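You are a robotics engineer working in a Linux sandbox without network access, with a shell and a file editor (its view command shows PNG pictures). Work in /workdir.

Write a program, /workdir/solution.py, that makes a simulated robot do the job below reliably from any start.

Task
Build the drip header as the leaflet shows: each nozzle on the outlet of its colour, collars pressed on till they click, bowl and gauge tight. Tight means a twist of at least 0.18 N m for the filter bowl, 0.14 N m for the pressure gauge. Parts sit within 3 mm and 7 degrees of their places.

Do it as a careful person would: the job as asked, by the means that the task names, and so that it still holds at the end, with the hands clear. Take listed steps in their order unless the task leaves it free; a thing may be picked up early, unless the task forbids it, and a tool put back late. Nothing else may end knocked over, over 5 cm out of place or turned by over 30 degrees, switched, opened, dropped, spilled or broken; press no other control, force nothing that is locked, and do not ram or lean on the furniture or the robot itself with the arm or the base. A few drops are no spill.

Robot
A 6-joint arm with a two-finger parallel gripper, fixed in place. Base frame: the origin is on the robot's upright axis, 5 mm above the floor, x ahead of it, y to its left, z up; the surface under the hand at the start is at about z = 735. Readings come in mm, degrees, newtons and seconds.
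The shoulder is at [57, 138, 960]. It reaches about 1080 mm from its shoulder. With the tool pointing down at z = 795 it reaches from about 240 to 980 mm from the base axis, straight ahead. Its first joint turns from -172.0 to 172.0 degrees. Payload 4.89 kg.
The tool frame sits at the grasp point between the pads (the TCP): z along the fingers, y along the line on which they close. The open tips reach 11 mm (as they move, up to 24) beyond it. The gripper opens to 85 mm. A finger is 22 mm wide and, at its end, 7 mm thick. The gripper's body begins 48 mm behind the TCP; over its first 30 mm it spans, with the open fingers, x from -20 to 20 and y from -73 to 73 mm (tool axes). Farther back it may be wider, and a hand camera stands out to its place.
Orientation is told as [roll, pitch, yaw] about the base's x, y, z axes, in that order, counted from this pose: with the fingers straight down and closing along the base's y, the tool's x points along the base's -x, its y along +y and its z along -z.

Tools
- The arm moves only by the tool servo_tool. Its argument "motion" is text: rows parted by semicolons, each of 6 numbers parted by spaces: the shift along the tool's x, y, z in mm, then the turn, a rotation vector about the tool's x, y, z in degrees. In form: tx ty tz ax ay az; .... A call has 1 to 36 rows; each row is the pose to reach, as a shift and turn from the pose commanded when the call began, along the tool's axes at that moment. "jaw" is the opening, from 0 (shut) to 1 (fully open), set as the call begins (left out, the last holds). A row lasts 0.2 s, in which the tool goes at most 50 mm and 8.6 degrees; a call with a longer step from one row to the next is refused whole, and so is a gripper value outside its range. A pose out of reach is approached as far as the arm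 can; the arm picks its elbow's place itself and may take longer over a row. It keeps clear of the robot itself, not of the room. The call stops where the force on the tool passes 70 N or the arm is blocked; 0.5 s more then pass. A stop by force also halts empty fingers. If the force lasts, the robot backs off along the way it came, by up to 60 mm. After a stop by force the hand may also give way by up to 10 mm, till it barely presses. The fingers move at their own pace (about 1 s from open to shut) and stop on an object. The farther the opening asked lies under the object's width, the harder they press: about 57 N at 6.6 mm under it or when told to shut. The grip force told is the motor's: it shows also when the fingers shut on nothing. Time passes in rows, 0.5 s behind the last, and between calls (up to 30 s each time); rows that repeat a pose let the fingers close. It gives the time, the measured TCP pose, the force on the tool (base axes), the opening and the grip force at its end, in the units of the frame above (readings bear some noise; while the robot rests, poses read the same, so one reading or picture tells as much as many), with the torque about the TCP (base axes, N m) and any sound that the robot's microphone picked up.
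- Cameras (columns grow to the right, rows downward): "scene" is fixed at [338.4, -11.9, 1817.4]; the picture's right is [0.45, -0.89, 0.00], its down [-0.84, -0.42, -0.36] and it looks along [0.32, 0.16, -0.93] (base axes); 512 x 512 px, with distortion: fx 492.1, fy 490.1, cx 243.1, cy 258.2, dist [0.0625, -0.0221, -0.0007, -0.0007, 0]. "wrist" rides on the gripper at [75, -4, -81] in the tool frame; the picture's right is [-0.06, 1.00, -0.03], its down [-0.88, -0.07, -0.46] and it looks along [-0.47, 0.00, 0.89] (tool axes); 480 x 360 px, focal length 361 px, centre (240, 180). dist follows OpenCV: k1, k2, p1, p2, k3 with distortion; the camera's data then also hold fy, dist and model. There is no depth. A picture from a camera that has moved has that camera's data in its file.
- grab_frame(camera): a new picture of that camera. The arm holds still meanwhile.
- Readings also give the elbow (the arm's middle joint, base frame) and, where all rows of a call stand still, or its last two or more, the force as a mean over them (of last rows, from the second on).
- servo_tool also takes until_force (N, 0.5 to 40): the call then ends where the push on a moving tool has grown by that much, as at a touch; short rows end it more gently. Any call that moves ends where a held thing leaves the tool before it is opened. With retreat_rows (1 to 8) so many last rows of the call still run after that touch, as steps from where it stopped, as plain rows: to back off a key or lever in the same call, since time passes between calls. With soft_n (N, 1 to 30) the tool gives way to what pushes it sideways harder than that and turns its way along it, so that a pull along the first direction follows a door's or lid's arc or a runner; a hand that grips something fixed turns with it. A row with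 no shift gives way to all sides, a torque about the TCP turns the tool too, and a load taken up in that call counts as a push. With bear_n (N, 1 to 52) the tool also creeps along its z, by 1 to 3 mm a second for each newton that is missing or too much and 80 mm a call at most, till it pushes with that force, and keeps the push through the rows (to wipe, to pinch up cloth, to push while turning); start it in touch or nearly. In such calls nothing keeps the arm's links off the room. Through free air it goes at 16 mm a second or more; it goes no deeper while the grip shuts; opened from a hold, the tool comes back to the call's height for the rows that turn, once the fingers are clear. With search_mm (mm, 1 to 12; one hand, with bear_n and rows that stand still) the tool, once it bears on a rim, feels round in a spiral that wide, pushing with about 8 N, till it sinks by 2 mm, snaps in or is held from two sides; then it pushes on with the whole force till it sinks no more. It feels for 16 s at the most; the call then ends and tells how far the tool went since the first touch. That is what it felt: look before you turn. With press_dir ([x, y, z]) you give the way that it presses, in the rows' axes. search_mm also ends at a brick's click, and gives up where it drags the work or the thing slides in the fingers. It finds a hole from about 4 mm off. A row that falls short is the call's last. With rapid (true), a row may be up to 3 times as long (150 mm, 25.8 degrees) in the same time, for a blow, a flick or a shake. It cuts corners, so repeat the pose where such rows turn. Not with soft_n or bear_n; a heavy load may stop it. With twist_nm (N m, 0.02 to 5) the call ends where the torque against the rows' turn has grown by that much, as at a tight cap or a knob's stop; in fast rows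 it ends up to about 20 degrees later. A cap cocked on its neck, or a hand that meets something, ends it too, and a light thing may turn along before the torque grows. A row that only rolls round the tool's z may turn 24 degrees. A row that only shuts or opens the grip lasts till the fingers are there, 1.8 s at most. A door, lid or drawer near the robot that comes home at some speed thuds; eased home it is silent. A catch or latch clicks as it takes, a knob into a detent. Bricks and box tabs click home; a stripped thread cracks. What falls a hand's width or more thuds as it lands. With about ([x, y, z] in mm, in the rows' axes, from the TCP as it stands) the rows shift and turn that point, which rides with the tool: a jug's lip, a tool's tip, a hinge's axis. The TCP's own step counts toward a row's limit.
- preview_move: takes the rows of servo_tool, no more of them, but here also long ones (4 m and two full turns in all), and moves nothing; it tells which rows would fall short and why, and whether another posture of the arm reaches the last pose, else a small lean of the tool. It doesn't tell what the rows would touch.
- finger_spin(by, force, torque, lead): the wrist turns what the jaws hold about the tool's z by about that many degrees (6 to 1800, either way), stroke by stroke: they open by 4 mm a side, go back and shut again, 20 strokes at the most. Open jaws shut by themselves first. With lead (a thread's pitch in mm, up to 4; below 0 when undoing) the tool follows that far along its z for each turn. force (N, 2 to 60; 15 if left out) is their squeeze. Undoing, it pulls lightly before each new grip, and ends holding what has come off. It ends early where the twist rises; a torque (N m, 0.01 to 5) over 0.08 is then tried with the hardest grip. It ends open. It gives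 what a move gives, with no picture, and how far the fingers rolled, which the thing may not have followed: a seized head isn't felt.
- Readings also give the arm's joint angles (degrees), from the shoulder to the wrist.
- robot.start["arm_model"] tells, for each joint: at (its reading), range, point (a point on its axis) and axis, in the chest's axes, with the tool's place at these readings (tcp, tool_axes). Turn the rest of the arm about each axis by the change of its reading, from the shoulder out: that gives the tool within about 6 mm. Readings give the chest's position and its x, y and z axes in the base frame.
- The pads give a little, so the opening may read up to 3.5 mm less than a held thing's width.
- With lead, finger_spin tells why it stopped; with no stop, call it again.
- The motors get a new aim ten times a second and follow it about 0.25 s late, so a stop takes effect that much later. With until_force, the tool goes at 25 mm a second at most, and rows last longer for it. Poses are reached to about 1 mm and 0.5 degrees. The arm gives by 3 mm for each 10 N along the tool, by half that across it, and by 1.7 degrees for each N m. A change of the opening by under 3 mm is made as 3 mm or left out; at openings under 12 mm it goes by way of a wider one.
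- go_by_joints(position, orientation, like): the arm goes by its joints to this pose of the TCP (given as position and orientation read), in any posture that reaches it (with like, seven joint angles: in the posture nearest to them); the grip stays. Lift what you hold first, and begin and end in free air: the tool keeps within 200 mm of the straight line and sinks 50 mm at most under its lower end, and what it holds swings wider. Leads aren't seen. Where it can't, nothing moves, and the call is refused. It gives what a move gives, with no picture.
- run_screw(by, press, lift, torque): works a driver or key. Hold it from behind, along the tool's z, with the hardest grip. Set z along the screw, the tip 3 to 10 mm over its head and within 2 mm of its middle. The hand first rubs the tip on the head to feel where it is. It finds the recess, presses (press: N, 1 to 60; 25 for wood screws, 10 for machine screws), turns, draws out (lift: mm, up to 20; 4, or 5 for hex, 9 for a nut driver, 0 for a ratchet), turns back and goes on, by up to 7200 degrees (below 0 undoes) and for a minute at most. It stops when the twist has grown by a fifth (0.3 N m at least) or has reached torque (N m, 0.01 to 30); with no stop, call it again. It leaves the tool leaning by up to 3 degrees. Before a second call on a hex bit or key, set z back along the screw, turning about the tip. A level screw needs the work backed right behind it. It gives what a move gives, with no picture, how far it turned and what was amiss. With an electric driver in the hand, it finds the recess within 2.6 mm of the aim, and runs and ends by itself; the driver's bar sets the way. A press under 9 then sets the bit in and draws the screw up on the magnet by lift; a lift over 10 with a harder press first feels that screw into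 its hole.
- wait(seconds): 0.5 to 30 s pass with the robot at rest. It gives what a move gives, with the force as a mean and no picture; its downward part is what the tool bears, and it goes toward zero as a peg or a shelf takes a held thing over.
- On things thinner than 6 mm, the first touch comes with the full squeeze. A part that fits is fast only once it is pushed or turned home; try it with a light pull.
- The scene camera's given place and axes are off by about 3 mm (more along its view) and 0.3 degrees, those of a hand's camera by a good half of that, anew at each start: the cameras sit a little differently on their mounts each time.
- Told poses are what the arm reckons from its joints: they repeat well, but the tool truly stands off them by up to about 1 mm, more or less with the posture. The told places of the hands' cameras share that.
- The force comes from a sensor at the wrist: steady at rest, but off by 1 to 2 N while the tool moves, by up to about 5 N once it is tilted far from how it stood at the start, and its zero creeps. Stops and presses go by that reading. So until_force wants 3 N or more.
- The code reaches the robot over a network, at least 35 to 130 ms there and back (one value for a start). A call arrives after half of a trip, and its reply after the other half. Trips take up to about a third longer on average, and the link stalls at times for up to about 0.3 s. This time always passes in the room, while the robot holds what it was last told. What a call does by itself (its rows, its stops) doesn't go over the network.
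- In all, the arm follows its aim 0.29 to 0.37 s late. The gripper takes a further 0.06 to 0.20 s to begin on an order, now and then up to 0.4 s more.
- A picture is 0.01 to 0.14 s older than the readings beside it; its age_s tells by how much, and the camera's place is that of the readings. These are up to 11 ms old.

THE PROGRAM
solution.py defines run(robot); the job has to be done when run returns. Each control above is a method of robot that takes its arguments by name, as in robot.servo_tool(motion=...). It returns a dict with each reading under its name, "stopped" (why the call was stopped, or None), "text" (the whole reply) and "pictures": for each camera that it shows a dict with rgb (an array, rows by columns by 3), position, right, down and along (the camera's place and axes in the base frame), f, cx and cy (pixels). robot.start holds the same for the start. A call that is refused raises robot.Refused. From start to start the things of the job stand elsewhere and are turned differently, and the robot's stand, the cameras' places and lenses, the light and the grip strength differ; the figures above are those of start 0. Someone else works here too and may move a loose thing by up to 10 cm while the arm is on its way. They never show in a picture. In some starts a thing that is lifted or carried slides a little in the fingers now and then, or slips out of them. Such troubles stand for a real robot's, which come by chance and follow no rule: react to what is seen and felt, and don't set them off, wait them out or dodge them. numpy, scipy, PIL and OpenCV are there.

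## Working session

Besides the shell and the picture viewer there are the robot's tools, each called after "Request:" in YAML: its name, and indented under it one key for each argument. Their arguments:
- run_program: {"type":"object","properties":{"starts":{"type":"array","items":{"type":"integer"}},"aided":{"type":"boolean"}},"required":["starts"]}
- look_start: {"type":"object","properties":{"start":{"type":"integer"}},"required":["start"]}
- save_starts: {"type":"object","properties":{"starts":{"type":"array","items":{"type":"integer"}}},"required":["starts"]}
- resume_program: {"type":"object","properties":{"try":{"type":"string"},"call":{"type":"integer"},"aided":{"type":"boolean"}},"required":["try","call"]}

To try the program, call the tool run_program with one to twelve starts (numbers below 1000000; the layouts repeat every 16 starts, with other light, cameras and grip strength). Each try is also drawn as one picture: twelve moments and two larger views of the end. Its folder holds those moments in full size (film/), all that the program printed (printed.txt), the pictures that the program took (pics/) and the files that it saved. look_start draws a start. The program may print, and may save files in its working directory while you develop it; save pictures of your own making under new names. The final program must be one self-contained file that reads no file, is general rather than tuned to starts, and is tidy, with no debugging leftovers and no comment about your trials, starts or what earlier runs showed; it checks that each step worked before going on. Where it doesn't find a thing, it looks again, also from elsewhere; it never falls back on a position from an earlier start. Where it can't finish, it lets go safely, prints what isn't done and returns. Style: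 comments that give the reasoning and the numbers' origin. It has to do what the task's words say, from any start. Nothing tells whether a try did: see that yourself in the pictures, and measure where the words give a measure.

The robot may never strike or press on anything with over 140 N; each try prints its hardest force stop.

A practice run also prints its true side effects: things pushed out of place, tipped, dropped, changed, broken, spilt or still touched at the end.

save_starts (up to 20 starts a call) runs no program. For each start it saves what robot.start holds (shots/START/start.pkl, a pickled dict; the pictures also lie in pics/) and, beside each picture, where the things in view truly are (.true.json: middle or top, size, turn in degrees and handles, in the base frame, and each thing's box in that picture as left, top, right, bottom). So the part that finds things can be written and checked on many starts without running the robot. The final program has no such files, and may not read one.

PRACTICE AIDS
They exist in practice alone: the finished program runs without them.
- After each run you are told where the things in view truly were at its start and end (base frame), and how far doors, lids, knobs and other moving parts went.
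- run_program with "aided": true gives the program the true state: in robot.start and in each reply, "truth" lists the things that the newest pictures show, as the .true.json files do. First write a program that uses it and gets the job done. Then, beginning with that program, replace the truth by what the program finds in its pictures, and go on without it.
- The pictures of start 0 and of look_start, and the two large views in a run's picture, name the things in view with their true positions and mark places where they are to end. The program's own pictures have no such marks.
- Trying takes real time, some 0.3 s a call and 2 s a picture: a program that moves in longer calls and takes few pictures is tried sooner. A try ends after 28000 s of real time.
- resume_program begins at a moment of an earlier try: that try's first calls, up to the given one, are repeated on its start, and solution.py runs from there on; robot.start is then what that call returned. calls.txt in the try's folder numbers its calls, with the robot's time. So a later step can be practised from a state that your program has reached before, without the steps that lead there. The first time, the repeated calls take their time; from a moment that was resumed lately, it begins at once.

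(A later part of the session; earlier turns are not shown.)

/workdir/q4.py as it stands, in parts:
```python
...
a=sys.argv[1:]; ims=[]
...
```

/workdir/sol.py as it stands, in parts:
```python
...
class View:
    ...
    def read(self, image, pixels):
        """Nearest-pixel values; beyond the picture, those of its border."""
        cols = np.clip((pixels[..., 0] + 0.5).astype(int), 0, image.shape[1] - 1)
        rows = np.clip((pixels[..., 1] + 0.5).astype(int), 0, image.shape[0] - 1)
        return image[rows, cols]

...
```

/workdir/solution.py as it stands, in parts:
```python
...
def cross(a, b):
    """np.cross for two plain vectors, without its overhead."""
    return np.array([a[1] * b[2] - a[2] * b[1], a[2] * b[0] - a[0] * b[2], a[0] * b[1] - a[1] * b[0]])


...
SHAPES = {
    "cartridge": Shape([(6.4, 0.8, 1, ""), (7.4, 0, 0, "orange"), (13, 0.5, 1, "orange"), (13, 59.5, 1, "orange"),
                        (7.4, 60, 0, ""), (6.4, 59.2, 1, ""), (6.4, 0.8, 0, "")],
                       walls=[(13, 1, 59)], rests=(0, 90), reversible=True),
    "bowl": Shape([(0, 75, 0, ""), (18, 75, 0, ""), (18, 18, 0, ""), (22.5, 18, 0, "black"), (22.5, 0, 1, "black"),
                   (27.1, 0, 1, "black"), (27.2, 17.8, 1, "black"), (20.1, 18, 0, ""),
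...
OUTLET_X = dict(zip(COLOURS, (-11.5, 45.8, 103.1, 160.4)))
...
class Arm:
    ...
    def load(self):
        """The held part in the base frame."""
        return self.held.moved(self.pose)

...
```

View /workdir/v/a.png

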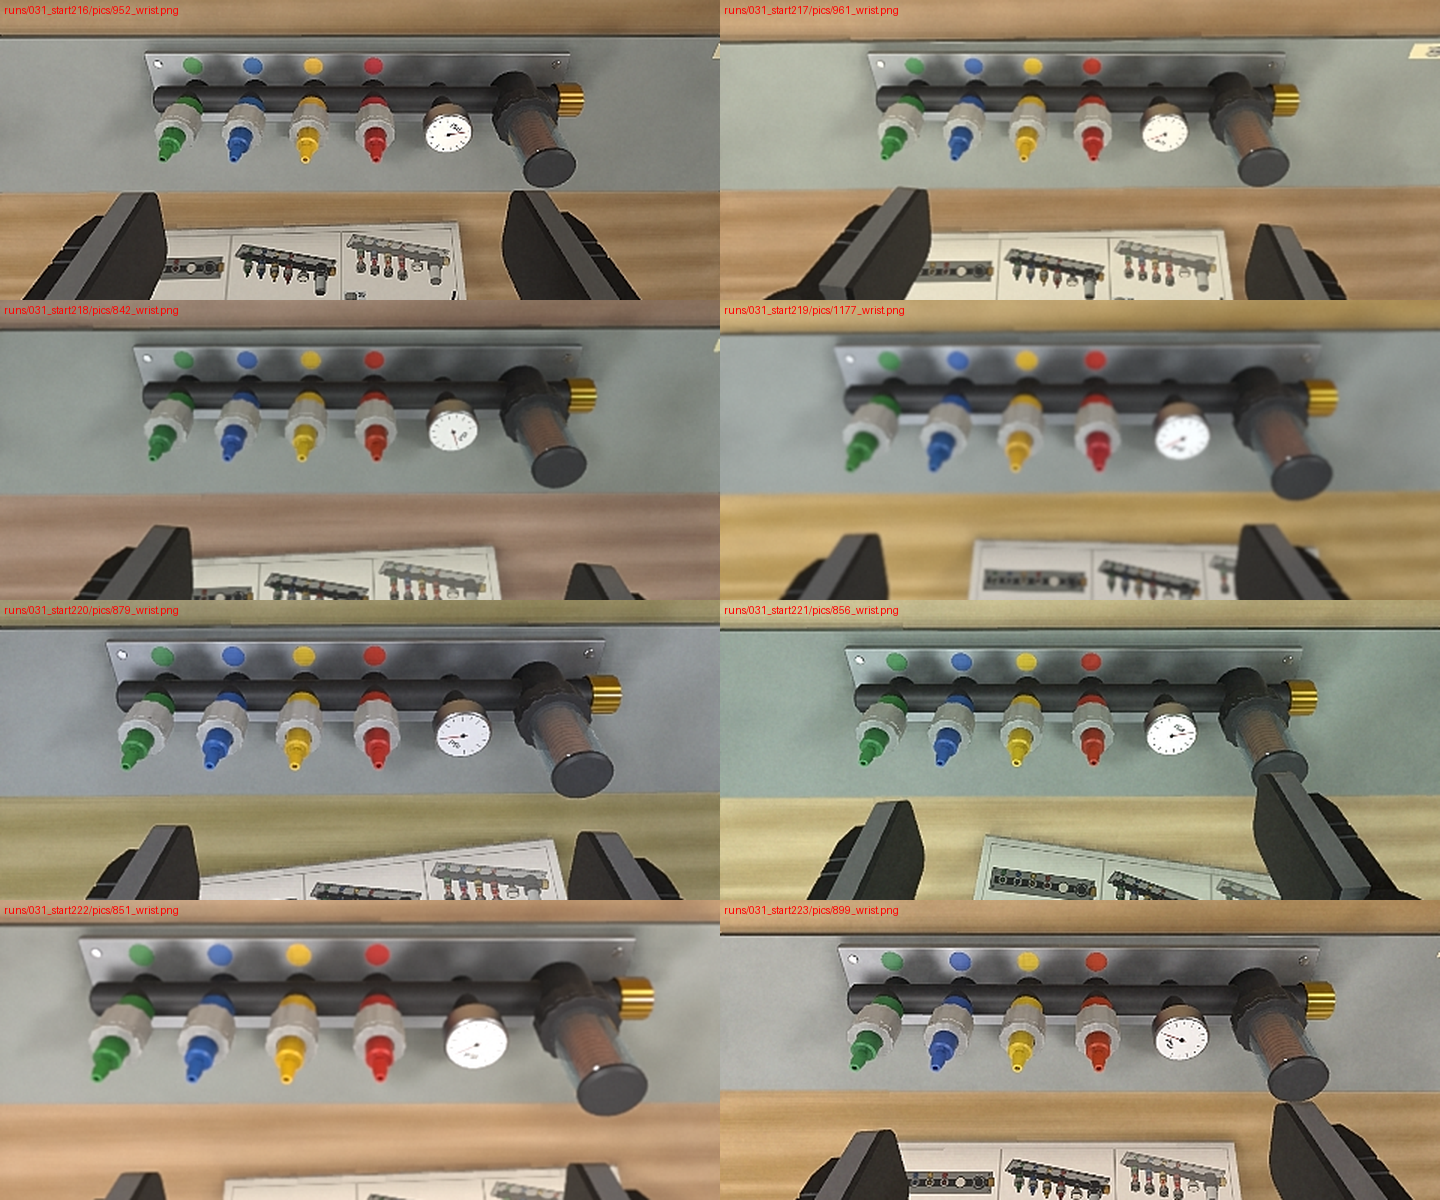

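Request:
run_program:
  starts: [225,226,227,228,229,230,231]

```text
start 225: the program ran to its end; ended at 1474 s after 744 calls; force stops 0; side effects: none; picture: runs/032_start225/film.png
truly, at the start (base frame, mm): filter cartridge middle [384.0, 586.0, 779.0], turned -93.0 degrees; mesh strainer middle [280.0, 453.0, 772.0], turned -175.0 degrees; red drip nozzle middle [502.0, -181.0, 773.0], turned -53.0 degrees; mesh strainer middle [487.0, 417.0, 772.0], turned -46.0 degrees; yellow drip nozzle middle [601.0, -130.0, 759.0], turned 74.0 degrees; mesh strainer middle [382.0, 440.0, 772.0], turned -132.0 degrees; blue drip nozzle middle [793.0, -222.0, 773.0], turned -119.0 degrees; mesh strainer middle [269.0, 528.0, 764.0], turned 46.0 degrees; green drip nozzle middle [721.0, -66.0, 781.0], turned -4.0 degrees; filter bowl middle [390.0, 524.0, 797.0], turned -99.0 degrees; pressure gauge middle [463.0, 456.0, 772.0], turned -34.0 degrees; locking collar middle [752.0, 157.0, 761.0], turned 128.0 degrees; locking collar middle [813.0, -108.0, 770.0], turned -115.0 degrees; locking collar middle [656.0, 86.0, 770.0], turned -63.0 degrees; locking collar middle [904.0, -143.0, 761.0], turned 79.0 degrees; drip header pipe middle [523.0, 154.0, 799.0], turned -56.0 degrees
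truly, at the end (base frame, mm): filter cartridge middle [446.0, 274.0, 846.0], turned -29.0 degrees; red drip nozzle middle [519.0, 163.0, 846.0], turned 90.0 degrees; yellow drip nozzle middle [550.0, 117.0, 846.0], turned 107.0 degrees; blue drip nozzle middle [581.0, 70.0, 846.0], turned 24.0 degrees; green drip nozzle middle [612.0, 23.0, 846.0], turned 130.0 degrees; filter bowl middle [446.0, 274.0, 844.0], turned -175.0 degrees; pressure gauge middle [485.0, 215.0, 823.0], turned 119.0 degrees; locking collar middle [550.0, 116.0, 827.0], turned -122.0 degrees; locking collar middle [519.0, 163.0, 827.0], turned 19.0 degrees; locking collar middle [581.0, 70.0, 827.0], turned 172.0 degrees; locking collar middle [612.0, 23.0, 827.0], turned -151.0 degrees; drip header pipe middle [525.0, 154.0, 799.0], turned -56.0 degrees; drip header board middle [567.0, 179.0, 753.0], turned -56.0 degrees
Tightened: bowl 0.49 N m, gauge 0.52 N m. Clicks heard: 4.
The header is built.

start 226: the program ran to its end; ended at 1674 s after 837 calls; force stops 0; side effects: none; picture: runs/032_start226/film.png
truly, at the start (base frame, mm): filter cartridge middle [758.0, -78.0, 785.0], turned -159.0 degrees; mesh strainer middle [451.0, 391.0, 769.0], turned 161.0 degrees; red drip nozzle middle [500.0, 435.0, 778.0], turned 170.0 degrees; mesh strainer middle [644.0, 267.0, 769.0], turned -144.0 degrees; yellow drip nozzle middle [652.0, -15.0, 770.0], turned 100.0 degrees; mesh strainer middle [438.0, 607.0, 760.0], turned -51.0 degrees; blue drip nozzle middle [1011.0, -166.0, 755.0], turned 44.0 degrees; mesh strainer middle [546.0, 493.0, 769.0], turned 45.0 degrees; green drip nozzle middle [666.0, -122.0, 770.0], turned 44.0 degrees; filter bowl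 middle [479.0, 568.0, 779.0], turned 71.0 degrees; pressure gauge middle [330.0, 554.0, 763.0], turned -173.0 degrees; locking collar middle [791.0, 159.0, 766.0], turned -32.0 degrees; locking collar middle [912.0, -176.0, 763.0], turned -103.0 degrees; locking collar middle [909.0, -58.0, 766.0], turned 164.0 degrees; locking collar middle [831.0, 42.0, 766.0], turned 172.0 degrees; drip header pipe middle [624.0, 182.0, 798.0], turned -56.0 degrees
truly, at the end (base frame, mm): filter cartridge middle [538.0, 309.0, 848.0], turned -25.0 degrees; red drip nozzle middle [618.0, 191.0, 848.0], turned -107.0 degrees; yellow drip nozzle middle [652.0, 141.0, 848.0], turned -136.0 degrees; blue drip nozzle middle [686.0, 91.0, 848.0], turned -160.0 degrees; green drip nozzle middle [720.0, 41.0, 848.0], turned 178.0 degrees; filter bowl middle [538.0, 309.0, 846.0], turned -44.0 degrees; pressure gauge middle [581.0, 246.0, 823.0], turned -60.0 degrees; locking collar middle [686.0, 91.0, 827.0], turned 82.0 degrees; locking collar middle [719.0, 41.0, 827.0], turned 73.0 degrees; locking collar middle [652.0, 141.0, 827.0], turned -72.0 degrees; locking collar middle [618.0, 191.0, 827.0], turned -42.0 degrees; drip header pipe middle [625.0, 181.0, 798.0], turned -56.0 degrees; drip header board middle [665.0, 205.0, 749.0], turned -56.0 degrees
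Tightened: bowl 0.58 N m, gauge 0.32 N m. Clicks heard: 4.
The header is built.

start 227: the program ran to its end; ended at 1720 s after 858 calls; force stops 0; side effects: none; picture: runs/032_start227/film.png
truly, at the start (base frame, mm): filter cartridge middle [252.0, 550.0, 787.0], turned -12.0 degrees; mesh strainer middle [137.0, 640.0, 773.0], turned -57.0 degrees; red drip nozzle middle [592.0, 232.0, 773.0], turned 120.0 degrees; yellow drip nozzle middle [765.0, 222.0, 782.0], turned 60.0 degrees; mesh strainer middle [333.0, 706.0, 773.0], turned -90.0 degrees; blue drip nozzle middle [972.0, 381.0, 759.0], turned 134.0 degrees; mesh strainer middle [334.0, 583.0, 773.0], turned 38.0 degrees; green drip nozzle middle [664.0, 195.0, 759.0], turned -36.0 degrees; filter bowl middle [255.0, 632.0, 782.0], turned 135.0 degrees; pressure gauge middle [364.0, 679.0, 772.0], turned -101.0 degrees; locking collar middle [691.0, 429.0, 771.0], turned 41.0 degrees; locking collar middle [909.0, 218.0, 766.0], turned -8.0 degrees; locking collar middle [800.0, 400.0, 771.0], turned 131.0 degrees; locking collar middle [876.0, 364.0, 771.0], turned -73.0 degrees; drip header pipe middle [499.0, 431.0, 799.0], turned -32.0 degrees; drip header board middle [528.0, 471.0, 754.0], turned -32.0 degrees
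truly, at the end (base frame, mm): filter cartridge middle [381.0, 506.0, 845.0], turned 67.0 degrees; red drip nozzle middle [492.0, 437.0, 845.0], turned -123.0 degrees; yellow drip nozzle middle [538.0, 408.0, 845.0], turned -174.0 degrees; blue drip nozzle middle [585.0, 378.0, 845.0], turned -98.0 degrees; green drip nozzle middle [632.0, 350.0, 845.0], turned -120.0 degrees; filter bowl middle [381.0, 506.0, 843.0], turned 1.0 degrees; pressure gauge middle [440.0, 469.0, 823.0], turned -176.0 degrees; locking collar middle [492.0, 437.0, 826.0], turned 161.0 degrees; locking collar middle [632.0, 350.0, 826.0], turned 162.0 degrees; locking collar middle [538.0, 408.0, 826.0], turned -110.0 degrees; locking collar middle [585.0, 379.0, 826.0], turned 55.0 degrees; drip header pipe middle [501.0, 431.0, 799.0], turned -32.0 degrees; drip header board middle [529.0, 471.0, 754.0], turned -32.0 degrees
red nozzle: the red nozzle is not where it was seen
Tightened: bowl 0.55 N m, gauge 0.25 N m. Clicks heard: 4.
The header is built.

start 228: the program ran to its end; ended at 1728 s after 901 calls; force stops 0; side effects: none; picture: runs/032_start228/film.png
truly, at the start (base frame, mm): filter cartridge middle [293.0, 384.0, 745.0], turned -44.0 degrees; mesh strainer middle [357.0, 600.0, 756.0], turned -68.0 degrees; red drip nozzle middle [716.0, 60.0, 756.0], turned 123.0 degrees; mesh strainer middle [290.0, 531.0, 756.0], turned -7.0 degrees; yellow drip nozzle middle [682.0, 20.0, 756.0], turned 47.0 degrees; mesh strainer middle [422.0, 419.0, 756.0], turned 149.0 degrees; blue drip nozzle middle [896.0, 81.0, 765.0], turned -158.0 degrees; mesh strainer middle [617.0, 344.0, 756.0], turned -4.0 degrees; green drip nozzle middle [1004.0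, 142.0, 765.0], turned 11.0 degrees; filter bowl middle [332.0, 469.0, 766.0], turned 54.0 degrees; pressure gauge middle [490.0, 557.0, 749.0], turned 146.0 degrees; locking collar middle [810.0, 288.0, 753.0], turned 174.0 degrees; locking collar middle [947.0, 113.0, 753.0], turned 10.0 degrees; locking collar middle [914.0, 242.0, 750.0], turned -68.0 degrees; locking collar middle [992.0, 25.0, 748.0], turned -144.0 degrees; canning lid middle [107.0, 761.0, 950.0], turned 46.0 degrees
truly, at the end (base frame, mm): filter cartridge middle [488.0, 357.0, 834.0], turned 133.0 degrees; red drip nozzle middle [603.0, 277.0, 834.0], turned -102.0 degrees; yellow drip nozzle middle [652.0, 244.0, 834.0], turned 141.0 degrees; blue drip nozzle middle [701.0, 211.0, 834.0], turned -23.0 degrees; green drip nozzle middle [750.0, 177.0, 834.0], turned 131.0 degrees; filter bowl middle [487.0, 357.0, 832.0], turned 33.0 degrees; pressure gauge middle [549.0, 315.0, 809.0], turned -127.0 degrees; locking collar middle [652.0, 244.0, 813.0], turned -60.0 degrees; locking collar middle [603.0, 278.0, 813.0], turned 144.0 degrees; locking collar middle [701.0, 211.0, 813.0], turned 7.0 degrees; locking collar middle [750.0, 177.0, 813.0], turned 27.0 degrees; drip header pipe middle [613.0, 271.0, 784.0], turned -34.0 degrees; drip header board middle [639.0, 308.0, 736.0], turned -34.0 degrees
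yellow nozzle: the arm was stopped on its way: stopped in row 5: the held thing left the tool; the commanded pose is now the measured one
Tightened: bowl 0.33 N m, gauge 0.22 N m. Clicks heard: 4.
The header is built.

start 229: the program ran to its end; ended at 1520 s after 774 calls; force stops 0; side effects: none; picture: runs/032_start229/film.png
truly, at the start (base frame, mm): filter cartridge middle [329.0, 466.0, 774.0], turned 119.0 degrees; mesh strainer middle [291.0, 559.0, 759.0], turned 24.0 degrees; red drip nozzle middle [603.0, 51.0, 759.0], turned 128.0 degrees; mesh strainer middle [248.0, 564.0, 750.0], turned 109.0 degrees; yellow drip nozzle middle [644.0, 82.0, 759.0], turned -59.0 degrees; mesh strainer middle [417.0, 651.0, 750.0], turned -135.0 degrees; blue drip nozzle middle [817.0, 88.0, 768.0], turned -59.0 degrees; mesh strainer middle [366.0, 400.0, 750.0], turned 138.0 degrees; green drip nozzle middle [860.0, -46.0, 768.0], turned 119.0 degrees; filter bowl middle [460.0, 618.0, 765.0], turned 54.0 degrees; pressure gauge middle [504.0, 483.0, 758.0], turned 111.0 degrees; locking collar middle [792.0, 208.0, 756.0], turned 163.0 degrees; locking collar middle [980.0, 71.0, 756.0], turned 166.0 degrees; locking collar middle [905.0, 142.0, 756.0], turned -11.0 degrees; locking collar middle [917.0, 12.0, 756.0], turned 134.0 degrees; drip header pipe middle [590.0, 273.0, 788.0], turned -43.0 degrees
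truly, at the end (base frame, mm): filter cartridge middle [480.0, 379.0, 837.0], turned -165.0 degrees; red drip nozzle middle [583.0, 281.0, 837.0], turned -106.0 degrees; yellow drip nozzle middle [626.0, 240.0, 837.0], turned 68.0 degrees; blue drip nozzle middle [670.0, 199.0, 837.0], turned 68.0 degrees; green drip nozzle middle [714.0, 157.0, 837.0], turned -104.0 degrees; filter bowl middle [480.0, 379.0, 835.0], turned 91.0 degrees; pressure gauge middle [535.0, 327.0, 813.0], turned 70.0 degrees; locking collar middle [583.0, 281.0, 817.0], turned -66.0 degrees; locking collar middle [713.0, 158.0, 817.0], turned -73.0 degrees; locking collar middle [626.0, 240.0, 817.0], turned 114.0 degrees; locking collar middle [670.0, 199.0, 817.0], turned -90.0 degrees; drip header pipe middle [591.0, 273.0, 788.0], turned -44.0 degrees; drip header board middle [626.0, 305.0, 739.0], turned -43.0 degrees
Tightened: bowl 0.49 N m, gauge 0.64 N m. Clicks heard: 4.
The header is built.

start 230: the program ran to its end; ended at 1760 s after 890 calls; force stops 0; side effects: none; picture: runs/032_start230/film.png
truly, at the start (base frame, mm): filter cartridge middle [935.0, 141.0, 778.0], turned -115.0 degrees; mesh strainer middle [492.0, 546.0, 763.0], turned -163.0 degrees; red drip nozzle middle [856.0, 153.0, 772.0], turned 143.0 degrees; mesh strainer middle [262.0, 637.0, 763.0], turned -33.0 degrees; yellow drip nozzle middle [292.0, 554.0, 772.0], turned 145.0 degrees; mesh strainer middle [436.0, 583.0, 763.0], turned -90.0 degrees; blue drip nozzle middle [865.0, 194.0, 772.0], turned -119.0 degrees; mesh strainer middle [291.0, 622.0, 763.0], turned -148.0 degrees; green drip nozzle middle [636.0, 162.0, 763.0], turned -165.0 degrees; filter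 bowl middle [357.0, 487.0, 768.0], turned -53.0 degrees; pressure gauge middle [358.0, 724.0, 763.0], turned 117.0 degrees; locking collar middle [644.0, 495.0, 761.0], turned 97.0 degrees; locking collar middle [907.0, 251.0, 761.0], turned -123.0 degrees; locking collar middle [992.0, 211.0, 761.0], turned 167.0 degrees; locking collar middle [882.0, 344.0, 761.0], turned 48.0 degrees
truly, at the end (base frame, mm): filter cartridge middle [484.0, 466.0, 836.0], turned 14.0 degrees; red drip nozzle middle [588.0, 387.0, 836.0], turned -95.0 degrees; yellow drip nozzle middle [632.0, 354.0, 836.0], turned -144.0 degrees; blue drip nozzle middle [676.0, 321.0, 836.0], turned 121.0 degrees; green drip nozzle middle [721.0, 288.0, 836.0], turned -42.0 degrees; filter bowl middle [483.0, 467.0, 834.0], turned 170.0 degrees; pressure gauge middle [539.0, 425.0, 814.0], turned -92.0 degrees; locking collar middle [588.0, 388.0, 817.0], turned -161.0 degrees; locking collar middle [632.0, 354.0, 817.0], turned 3.0 degrees; locking collar middle [676.0, 321.0, 817.0], turned -66.0 degrees; locking collar middle [720.0, 288.0, 817.0], turned 140.0 degrees; drip header pipe middle [596.0, 381.0, 790.0], turned -37.0 degrees; drip header board middle [628.0, 419.0, 744.0], turned -37.0 degrees
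blue nozzle: the arm was stopped on its way: stopped in row 8: the held thing left the tool; the commanded pose is now the measured one
collar on the blue outlet: the collar sits askew in the fingers
collar on the blue outlet: the collar is not where it was seen
Tightened: bowl 0.46 N m, gauge 0.47 N m. Clicks heard: 4.
The header is built.

start 231: the program ran to its end; ended at 1760 s after 852 calls; force stops 0; side effects: none; picture: runs/032_start231/film.png
truly, at the start (base frame, mm): filter cartridge middle [288.0, 342.0, 744.0], turned -48.0 degrees; mesh strainer middle [371.0, 601.0, 746.0], turned -175.0 degrees; red drip nozzle middle [583.0, 47.0, 755.0], turned 72.0 degrees; mesh strainer middle [449.0, 478.0, 755.0], turned 12.0 degrees; yellow drip nozzle middle [699.0, -77.0, 755.0], turned -132.0 degrees; mesh strainer middle [370.0, 406.0, 755.0], turned 116.0 degrees; blue drip nozzle middle [762.0, 97.0, 763.0], turned -61.0 degrees; mesh strainer middle [462.0, 404.0, 755.0], turned 109.0 degrees; green drip nozzle middle [911.0, 23.0, 763.0], turned -136.0 degrees; filter bowl middle [403.0, 536.0, 764.0], turned -51.0 degrees; pressure gauge middle [399.0, 434.0, 754.0], turned 46.0 degrees; locking collar middle [698.0, 263.0, 753.0], turned -91.0 degrees; locking collar middle [850.0, 61.0, 753.0], turned 8.0 degrees; locking collar middle [955.0, 74.0, 749.0], turned 7.0 degrees; locking collar middle [856.0, 144.0, 753.0], turned -8.0 degrees
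truly, at the end (base frame, mm): filter cartridge middle [440.0, 334.0, 824.0], turned 37.0 degrees; red drip nozzle middle [532.0, 249.0, 824.0], turned -161.0 degrees; yellow drip nozzle middle [570.0, 213.0, 824.0], turned 15.0 degrees; blue drip nozzle middle [609.0, 178.0, 824.0], turned 66.0 degrees; green drip nozzle middle [648.0, 142.0, 824.0], turned 2.0 degrees; filter bowl middle [439.0, 334.0, 822.0], turned 37.0 degrees; pressure gauge middle [488.0, 289.0, 803.0], turned 36.0 degrees; locking collar middle [648.0, 142.0, 806.0], turned 26.0 degrees; locking collar middle [609.0, 178.0, 806.0], turned 146.0 degrees; locking collar middle [531.0, 249.0, 806.0], turned 81.0 degrees; locking collar middle [570.0, 213.0, 806.0], turned 125.0 degrees; drip header pipe middle [539.0, 242.0, 780.0], turned -43.0 degrees; drip header board middle [573.0, 276.0, 737.0], turned -42.0 degrees
filter cartridge: the cartridge is not where it was seen
filter cartridge: the arm was stopped on its way: stopped in row 7: the held thing left the tool; the commanded pose is now the measured one
Tightened: bowl 0.51 N m, gauge 0.58 N m. Clicks heard: 4.
The header is built.
```

```bash
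cd /workdir && python - <<'E'
from PIL import Image, ImageDraw
import glob
rs=sorted(glob.glob('runs/032_start*'))
W=Image.new('RGB',(1440,1200))
for i,r in enumerate(rs):
    p=sorted(glob.glob(r+'/pics/*wrist*.png'), key=lambda s:int(s.split('/')[-1].split('_')[0]))[-1]
    im=Image.open(p).crop((0,105,480,305)).resize((720,300),Image.LANCZOS)
    ImageDraw.Draw(im).text((4,4),p,fill='red')
    W.paste(im,((i%2)*720,(i//2)*300))
W.save('v/a.png')
E
head -c 900 runs/032_start230/calls.txt; ls runs/032_start230/pics | wc -l; ls runs/032_start230/pics | head; grep -h -o -i -E "heard[^;]*" runs/03[12]_start*/calls.txt | sort | uniq -c; cat q4.py
```

```text
1 2.9 s servo_tool
2 3.0 s grab_frame
3 5.3 s servo_tool
4 5.3 s grab_frame
5 8.7 s servo_tool
6 8.7 s grab_frame
7 10.6 s servo_tool
8 10.7 s grab_frame
9 14.2 s servo_tool
10 14.3 s grab_frame
11 16.6 s servo_tool
12 16.6 s grab_frame
13 20.2 s servo_tool
14 20.2 s grab_frame
15 21.8 s servo_tool
16 21.8 s grab_frame
17 29.0 s servo_tool
18 29.0 s grab_frame
19 30.7 s servo_tool
20 30.8 s grab_frame
21 32.5 s servo_tool
22 32.6 s grab_frame
23 34.3 s servo_tool
24 34.3 s grab_frame
25 36.1 s servo_tool
26 36.2 s grab_frame
27 38.1 s servo_tool
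28 38.1 s grab_frame
29 40.0 s servo_tool
30 40.1 s grab_frame
31 41.8 s servo_tool
32 41.8 s grab_frame
33 43.6 s servo_tool
34 43.6 s grab_frame
35 45.4 s servo_tool
36 45.4 s grab_frame
37 47.1 s servo_tool
38 47.2 s grab_frame
39 48.9 s servo_tool
40 49.0 s grab_frame
41 50.7 s servo_tool
42 50.7 s grab_frame
43 52.5 s servo_tool
44 52.5 s gr382
000_scene.json
000_scene.png
000_wrist.json
000_wrist.png
002_wrist.json
002_wrist.png
005_wrist.json
005_wrist.png
007_wrist.json
007_wrist.png
import cv2,glob,sys,os,numpy as np
from rp import grid
def pics(run,a,b):
    fs=sorted(glob.glob(f'runs/{run}/pics/*_wrist.png'),key=lambda f:int(os.path.basename(f).split('_')[0]))
    out=[]
    for i,f in list(enumerate(fs))[a:b]:
        im=cv2.resize(cv2.imread(f)[::-1,::-1],(240,180),interpolation=cv2.INTER_AREA); cv2.putText(im,str(i),(3,14),0,.5,(0,255,255)); out.append(im)
    return out
a=sys.argv[1:]; ims=[]
for k in range(0,len(a),3): ims+=pics(a[k],int(a[k+1]),int(a[k+2]))
cv2.imwrite('v/a.png',grid(ims,6))
```

View /workdir/v/a.png

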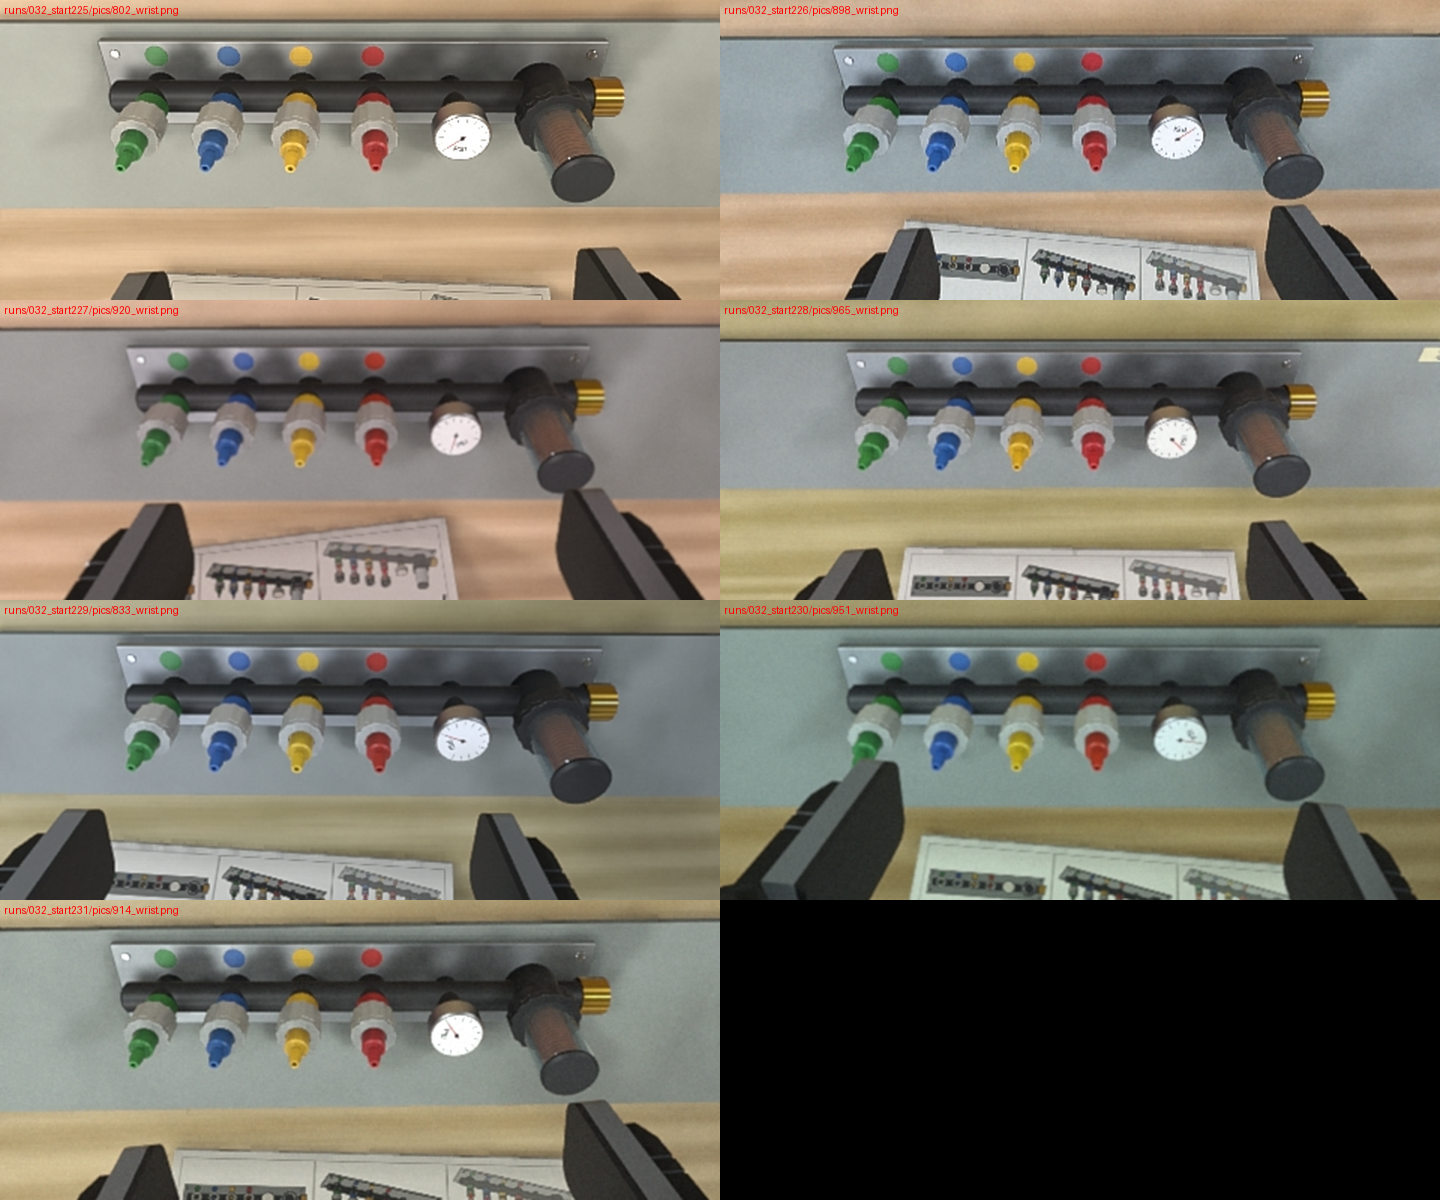

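```bash
cd /workdir && cat > z1.py <<'E'
import numpy as np, glob, json, os, cv2
# true end middles: cartridge, bowl, gauge, nozzles r y b g, collars r y b g, pipe, board z
T={
216:"350 471 841 350 470 839 397 417 818 438 371 841 475 330 841 512 288 841 548 246 841 438 371 821 475 330 821 512 288 821 549 246 821 445 363 794",
217:"444 326 827 444 326 825 492 276 805 534 232 827 572 192 827 610 153 827 648 113 827 534 232 808 572 192 808 610 152 808 648 113 808 541 224 781",
218:"557 233 834 557 233 832 602 181 811 642 135 834 678 93 834 714 52 834 750 11 834 642 135 815 678 94 815 714 52 815 749 11 815 649 127 788",
219:"561 265 840 562 265 838 604 199 815 641 143 840 674 90 840 707 39 840 741 -13 840 641 142 819 674 91 819 707 39 819 741 -13 819 647 132 789",
220:"446 331 843 446 330 841 502 284 819 551 244 843 596 208 843 641 171 843 685 135 843 551 244 823 596 208 823 640 172 823 685 136 823 560 237 795",
221:"488 465 834 487 466 832 542 421 811 590 381 834 634 345 834 677 310 834 720 274 834 590 381 815 634 346 815 677 310 815 720 274 815 599 374 788",
222:"440 373 844 440 373 842 504 331 819 561 294 844 613 261 844 664 228 844 715 194 844 561 294 823 612 261 823 664 228 823 715 194 823 571 288 793",
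223:"603 301 853 603 302 851 641 236 829 675 179 853 705 128 853 736 76 853 766 24 853 675 179 833 705 128 833 736 76 833 766 24 833 681 169 803",
225:"446 274 846 446 274 844 485 215 823 519 163 846 550 117 846 581 70 846 612 23 846 519 163 827 550 116 827 581 70 827 612 23 827 525 154 799",
226:"538 309 848 538 309 846 581 246 823 618 191 848 652 141 848 686 91 848 720 41 848 618 191 827 652 141 827 686 91 827 719 41 827 625 181 798",
227:"381 506 845 381 506 843 440 469 823 492 437 845 538 408 845 585 378 845 632 350 845 492 437 826 538 408 826 585 379 826 632 350 826 501 431 799",
228:"488 357 834 487 357 832 549 315 809 603 277 834 652 244 834 701 211 834 750 177 834 603 278 813 652 244 813 701 211 813 750 177 813 613 271 784",
229:"480 379 837 480 379 835 535 327 813 583 281 837 626 240 837 670 199 837 714 157 837 583 281 817 626 240 817 670 199 817 713 158 817 591 273 788",
230:"484 466 836 483 467 834 539 425 814 588 387 836 632 354 836 676 321 836 721 288 836 588 388 817 632 354 817 676 321 817 720 288 817 596 381 790",
231:"440 334 824 439 334 822 488 289 803 532 249 824 570 213 824 609 178 824 648 142 824 531 249 806 570 213 806 609 178 806 648 142 806 539 242 780"}
import solution as S
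xs=np.array([S.FILTER_X,S.FILTER_X,S.GAUGE_X]+2*list(S.OUTLET_X.values()))
st={s.kind:s for s in S.STEPS}
kinds=['cartridge','bowl','gauge']+[c+' nozzle' for c in S.OUTLET_X]+['collar']*4
zs=np.array([st[k].seat+S.SHAPES[k].height/2 for k in kinds])
tiles=[]
for n,t in T.items():
    P=np.array(t.split(),float).reshape(-1,3); pipe=P[-1]; P=P[:-1]
    A=np.c_[xs,np.ones(11)]; co=np.linalg.lstsq(A,P[:,:2],rcond=None)[0]; s=np.linalg.norm(co[0])
    side=np.linalg.norm(A@co-P[:,:2],axis=1); z0=pipe[2]-s*S.SPIGOT_TOP/2; dz=P[:,2]-z0-s*zs
    print(n,f's {s:.3f} side max {side.max():.1f} dz',dz[[0,1,2,3,7]].round(1),f'worst {np.hypot(side,dz).max():.1f}')
    # the last picture that looks straight at the green outlet's strainer
    r=glob.glob(f'runs/03[12]_start{n}')[0]; best=None
    g=np.r_[co[0]*162+co[1], z0+s*(44.4+S.SHAPES['strainer'].middle)]
    for f in sorted(glob.glob(r+'/pics/*_wrist.json'),key=lambda f:int(os.path.basename(f).split('_')[0])):
        c=json.load(open(f)); d=g-np.array(c['position']); a=np.array(c['along'])
        if np.linalg.norm(np.cross(d,a))<7 and abs(d@a-240)<8: 
            if best is None: best=(f,c)
    f,c=best; im=cv2.imread(f[:-4]+'png')
    row=[]
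    for x in S.OUTLET_X.values():
        d=np.r_[co[0]*x+co[1], z0+s*62]-np.array(c['position']); z=d@c['along']
        u,v=240+c['f']*(d@c['right'])/z,180+c['f']*(d@c['down'])/z
        row.append(cv2.resize(cv2.getRectSubPix(im,(70,70),(u,v))[::-1,::-1],(118,118),interpolation=cv2.INTER_CUBIC))
    row=cv2.copyMakeBorder(np.hstack(row),16,2,4,4,cv2.BORDER_CONSTANT); cv2.putText(row,f'{n} {os.path.basename(f)}',(4,12),0,.45,(0,255,255)); tiles.append(row)
cv2.imwrite('v/a.png',np.vstack([np.hstack(tiles[i:i+3]) for i in range(0,15,3)]))
E
cat runs/032_start230/pics/002_wrist.json; echo; python z1.py
```

```text
{"position": [511.3, 161.8, 1237.4], "right": [-0.5764, 0.8172, 0.0001], "down": [0.8043, 0.5673, 0.1766], "along": [0.1443, 0.1019, -0.9842], "f": 358.9, "cx": 240.0, "cy": 180.0, "age_s": 0.033}
216 s 0.974 side max 0.9 dz [ 0.3  0.2 -0.   0.3 -0.8] worst 0.9
217 s 0.960 side max 0.5 dz [-0.  -0.1  0.3 -0.  -0.4] worst 0.7
218 s 0.957 side max 0.8 dz [ 0.1  0.  -0.6  0.1 -0.3] worst 0.8
219 s 1.075 side max 0.7 dz [-0.6 -0.4 -0.5 -0.6 -0.7] worst 0.9
220 s 1.004 side max 0.8 dz [-0.1 -0.1 -0.7 -0.1 -0.7] worst 1.0
221 s 0.980 side max 0.8 dz [-1.  -1.1 -1.2 -1.  -1. ] worst 1.3
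222 s 1.068 side max 0.6 dz [-0.2 -0.1 -0.3 -0.2 -0.5] worst 0.7
223 s 1.046 side max 0.6 dz [-0.2 -0.1  0.2 -0.2  0.1] worst 0.6
225 s 0.979 side max 0.5 dz [ 0.1  0.  -0.1  0.1  0.1] worst 0.6
226 s 1.053 side max 0.7 dz [-0.5 -0.4 -1.  -0.5 -1.1] worst 1.3
227 s 0.961 side max 0.8 dz [-0.1 -0.2  0.3 -0.1 -0.4] worst 0.8
228 s 1.035 side max 0.7 dz [ 0.4  0.4 -0.5  0.4 -0.6] worst 0.8
229 s 1.047 side max 0.8 dz [-1.2 -1.1 -0.8 -1.2 -0.9] worst 1.4
230 s 0.965 side max 0.7 dz [-0.3 -0.4  0.2 -0.3 -0.6] worst 0.8
231 s 0.922 side max 0.7 dz [-0.2 -0.4  0.3 -0.2 -0.3] worst 0.8
```

View /workdir/v/a.png

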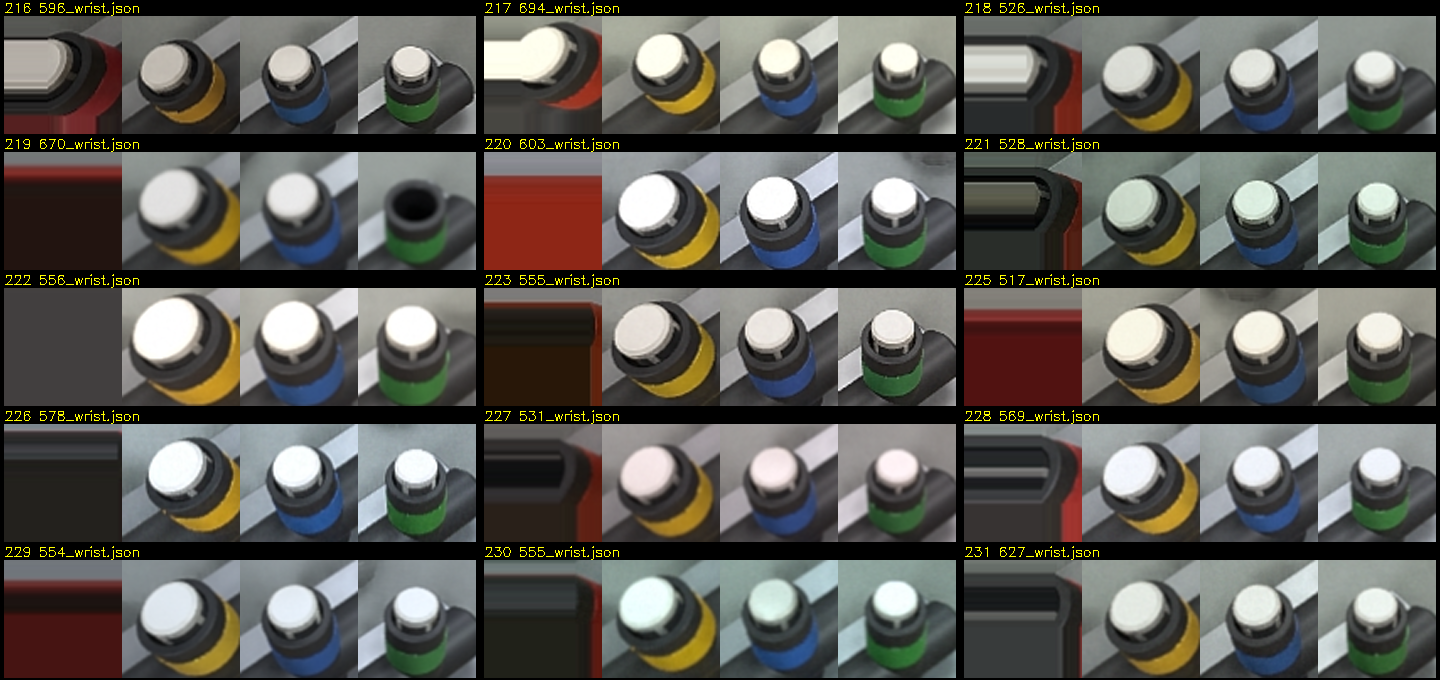

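```bash
cd /workdir && cat > z2.py <<'E'
import numpy as np, glob, json, os, cv2, re
src=open('z1.py').read(); exec(src[:src.index('tiles=[]')])
def crop(f,c,p,size=70,out=118):
    im=cv2.imread(f[:-4]+'png'); d=p-np.array(c['position']); z=d@c['along']
    u,v=240+c['f']*(d@c['right'])/z,180+c['f']*(d@c['down'])/z
    t=cv2.resize(cv2.getRectSubPix(im,(size,size),(u,v))[::-1,::-1],(out,out),interpolation=cv2.INTER_CUBIC)
    t=cv2.copyMakeBorder(t,16,2,1,1,cv2.BORDER_CONSTANT); cv2.putText(t,re.search(r'start(\d+)',f)[1]+' '+os.path.basename(f)[:-11],(4,12),0,.45,(0,255,255)); return t
tiles=[]; extra=[]
for n,t in T.items():
    P=np.array(t.split(),float).reshape(-1,3); pipe=P[-1]; P=P[:-1]
    A=np.c_[xs,np.ones(11)]; co=np.linalg.lstsq(A,P[:,:2],rcond=None)[0]; s=np.linalg.norm(co[0]); z0=pipe[2]-s*S.SPIGOT_TOP/2
    r=glob.glob(f'runs/03[12]_start{n}')[0]
    fs=[(f,json.load(open(f))) for f in sorted(glob.glob(r+'/pics/*_wrist.json'),key=lambda f:int(os.path.basename(f).split('_')[0]))]
    def looks(x):
        g=np.r_[co[0]*x+co[1], z0+s*(44.4+S.SHAPES['strainer'].middle)]
        return [(f,c,g) for f,c in fs if np.linalg.norm(np.cross(g-c['position'],c['along']))<7 and abs((g-c['position'])@c['along']-240)<8]
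    tiles.append(crop(*looks(-12)[0]))
    if n==219: extra=[crop(*l) for l in looks(162)]
tiles+=extra[:9]; tiles+=[tiles[0]*0]*(-len(tiles)%12)
cv2.imwrite('v/b.png',np.vstack([np.hstack(tiles[i:i+12]) for i in range(0,len(tiles),12)]))
E
python z2.py; python q4.py 031_start219 -24 -6 032_start230 -42 -18
```

```text
(no output)
```

View /workdir/v/b.png

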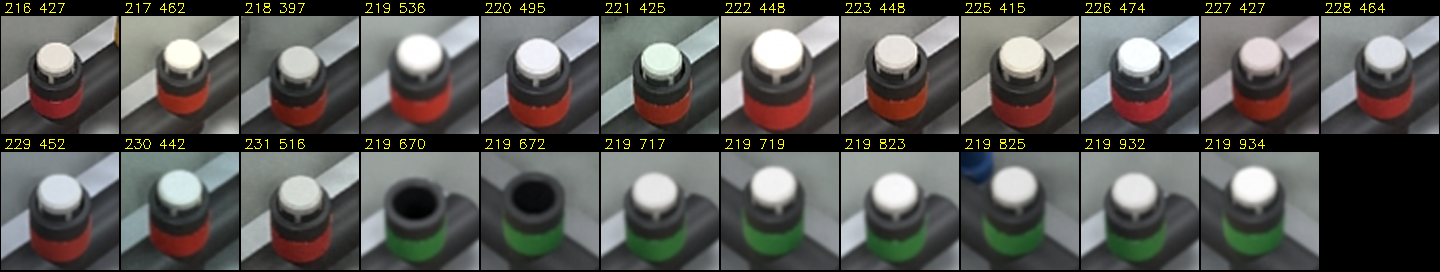

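View /workdir/v/a.png

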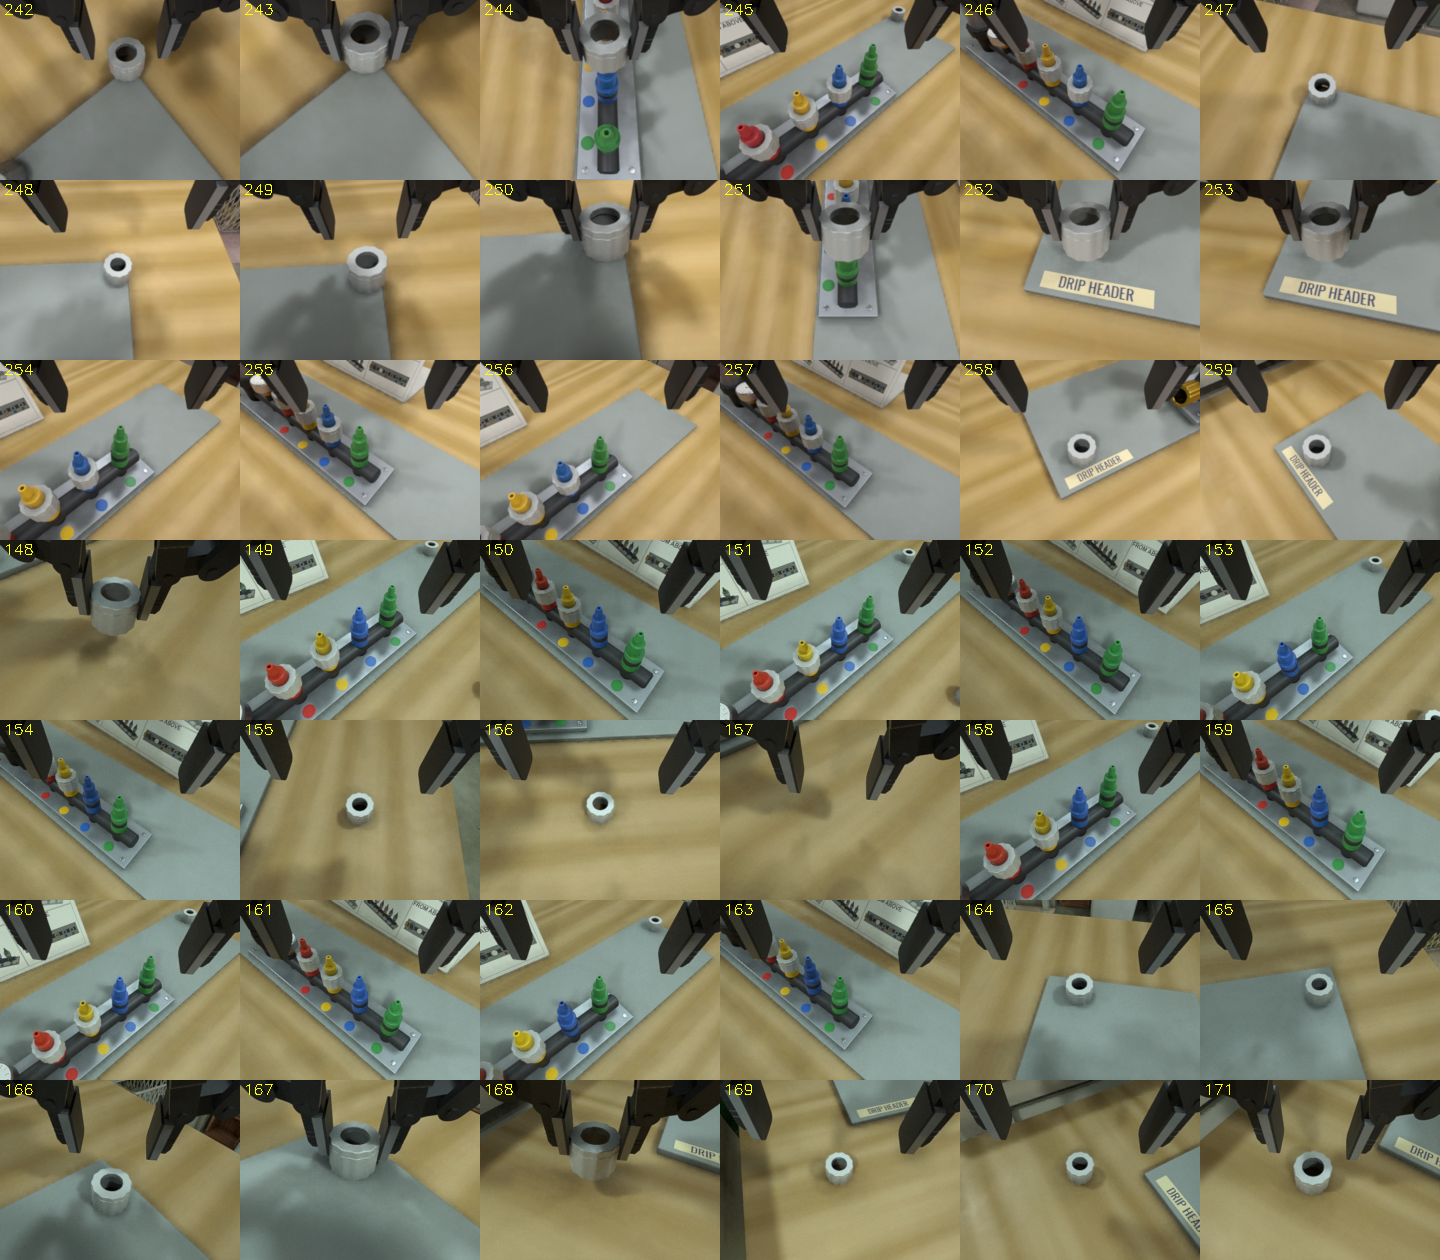

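```bash
cd /workdir && md5sum solution.py runs/03[12]_start*/solution.py | awk '{print $1}' | sort | uniq -c; cat runs/03[12]_start*/printed.txt | sed -E 's/^[^:]*: //; s/row [0-9]+/row N/' | grep -v "N m" | sort | uniq -c; grep -h Tightened runs/03[12]_start*/printed.txt | awk '{print $3, $7, $12}' | sort -n | tr '\n' ';'; echo; grep -n -i -E "truth|trial|debug|open\(|pickle|imwrite|TODO" solution.py; grep -n "print(" solution.py
```

```text
     16 70e6b35d9bc87f6dc38182e0b2bac3bb
     15 The header is built.
      8 the arm was stopped on its way: stopped in row N: the held thing left the tool; the commanded pose is now the measured one
      1 the bowl is not where it was seen
      1 the cartridge is not where it was seen
      1 the collar is not where it was seen
      1 the collar sits askew in the fingers
      1 the collar stopped 39 mm short of its place
      1 the red nozzle is not where it was seen
0.26 0.43 4.;0.27 0.32 4.;0.33 0.22 4.;0.33 0.31 4.;0.33 0.46 4.;0.34 0.41 4.;0.41 0.30 4.;0.46 0.47 4.;0.48 0.32 4.;0.49 0.52 4.;0.49 0.64 4.;0.50 0.50 4.;0.51 0.58 4.;0.55 0.25 4.;0.58 0.32 4.;
2186:                print(f"{step.name}: {trouble}")
2188:        print(f"Tightened: {twists}. Clicks heard: {self.arm.clicks}.")
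2203:        print(f"Stopped: {trouble}")
2204:    print("Not done: " + ", ".join(step.name for step in to_do) if to_do else "The header is built.")
```

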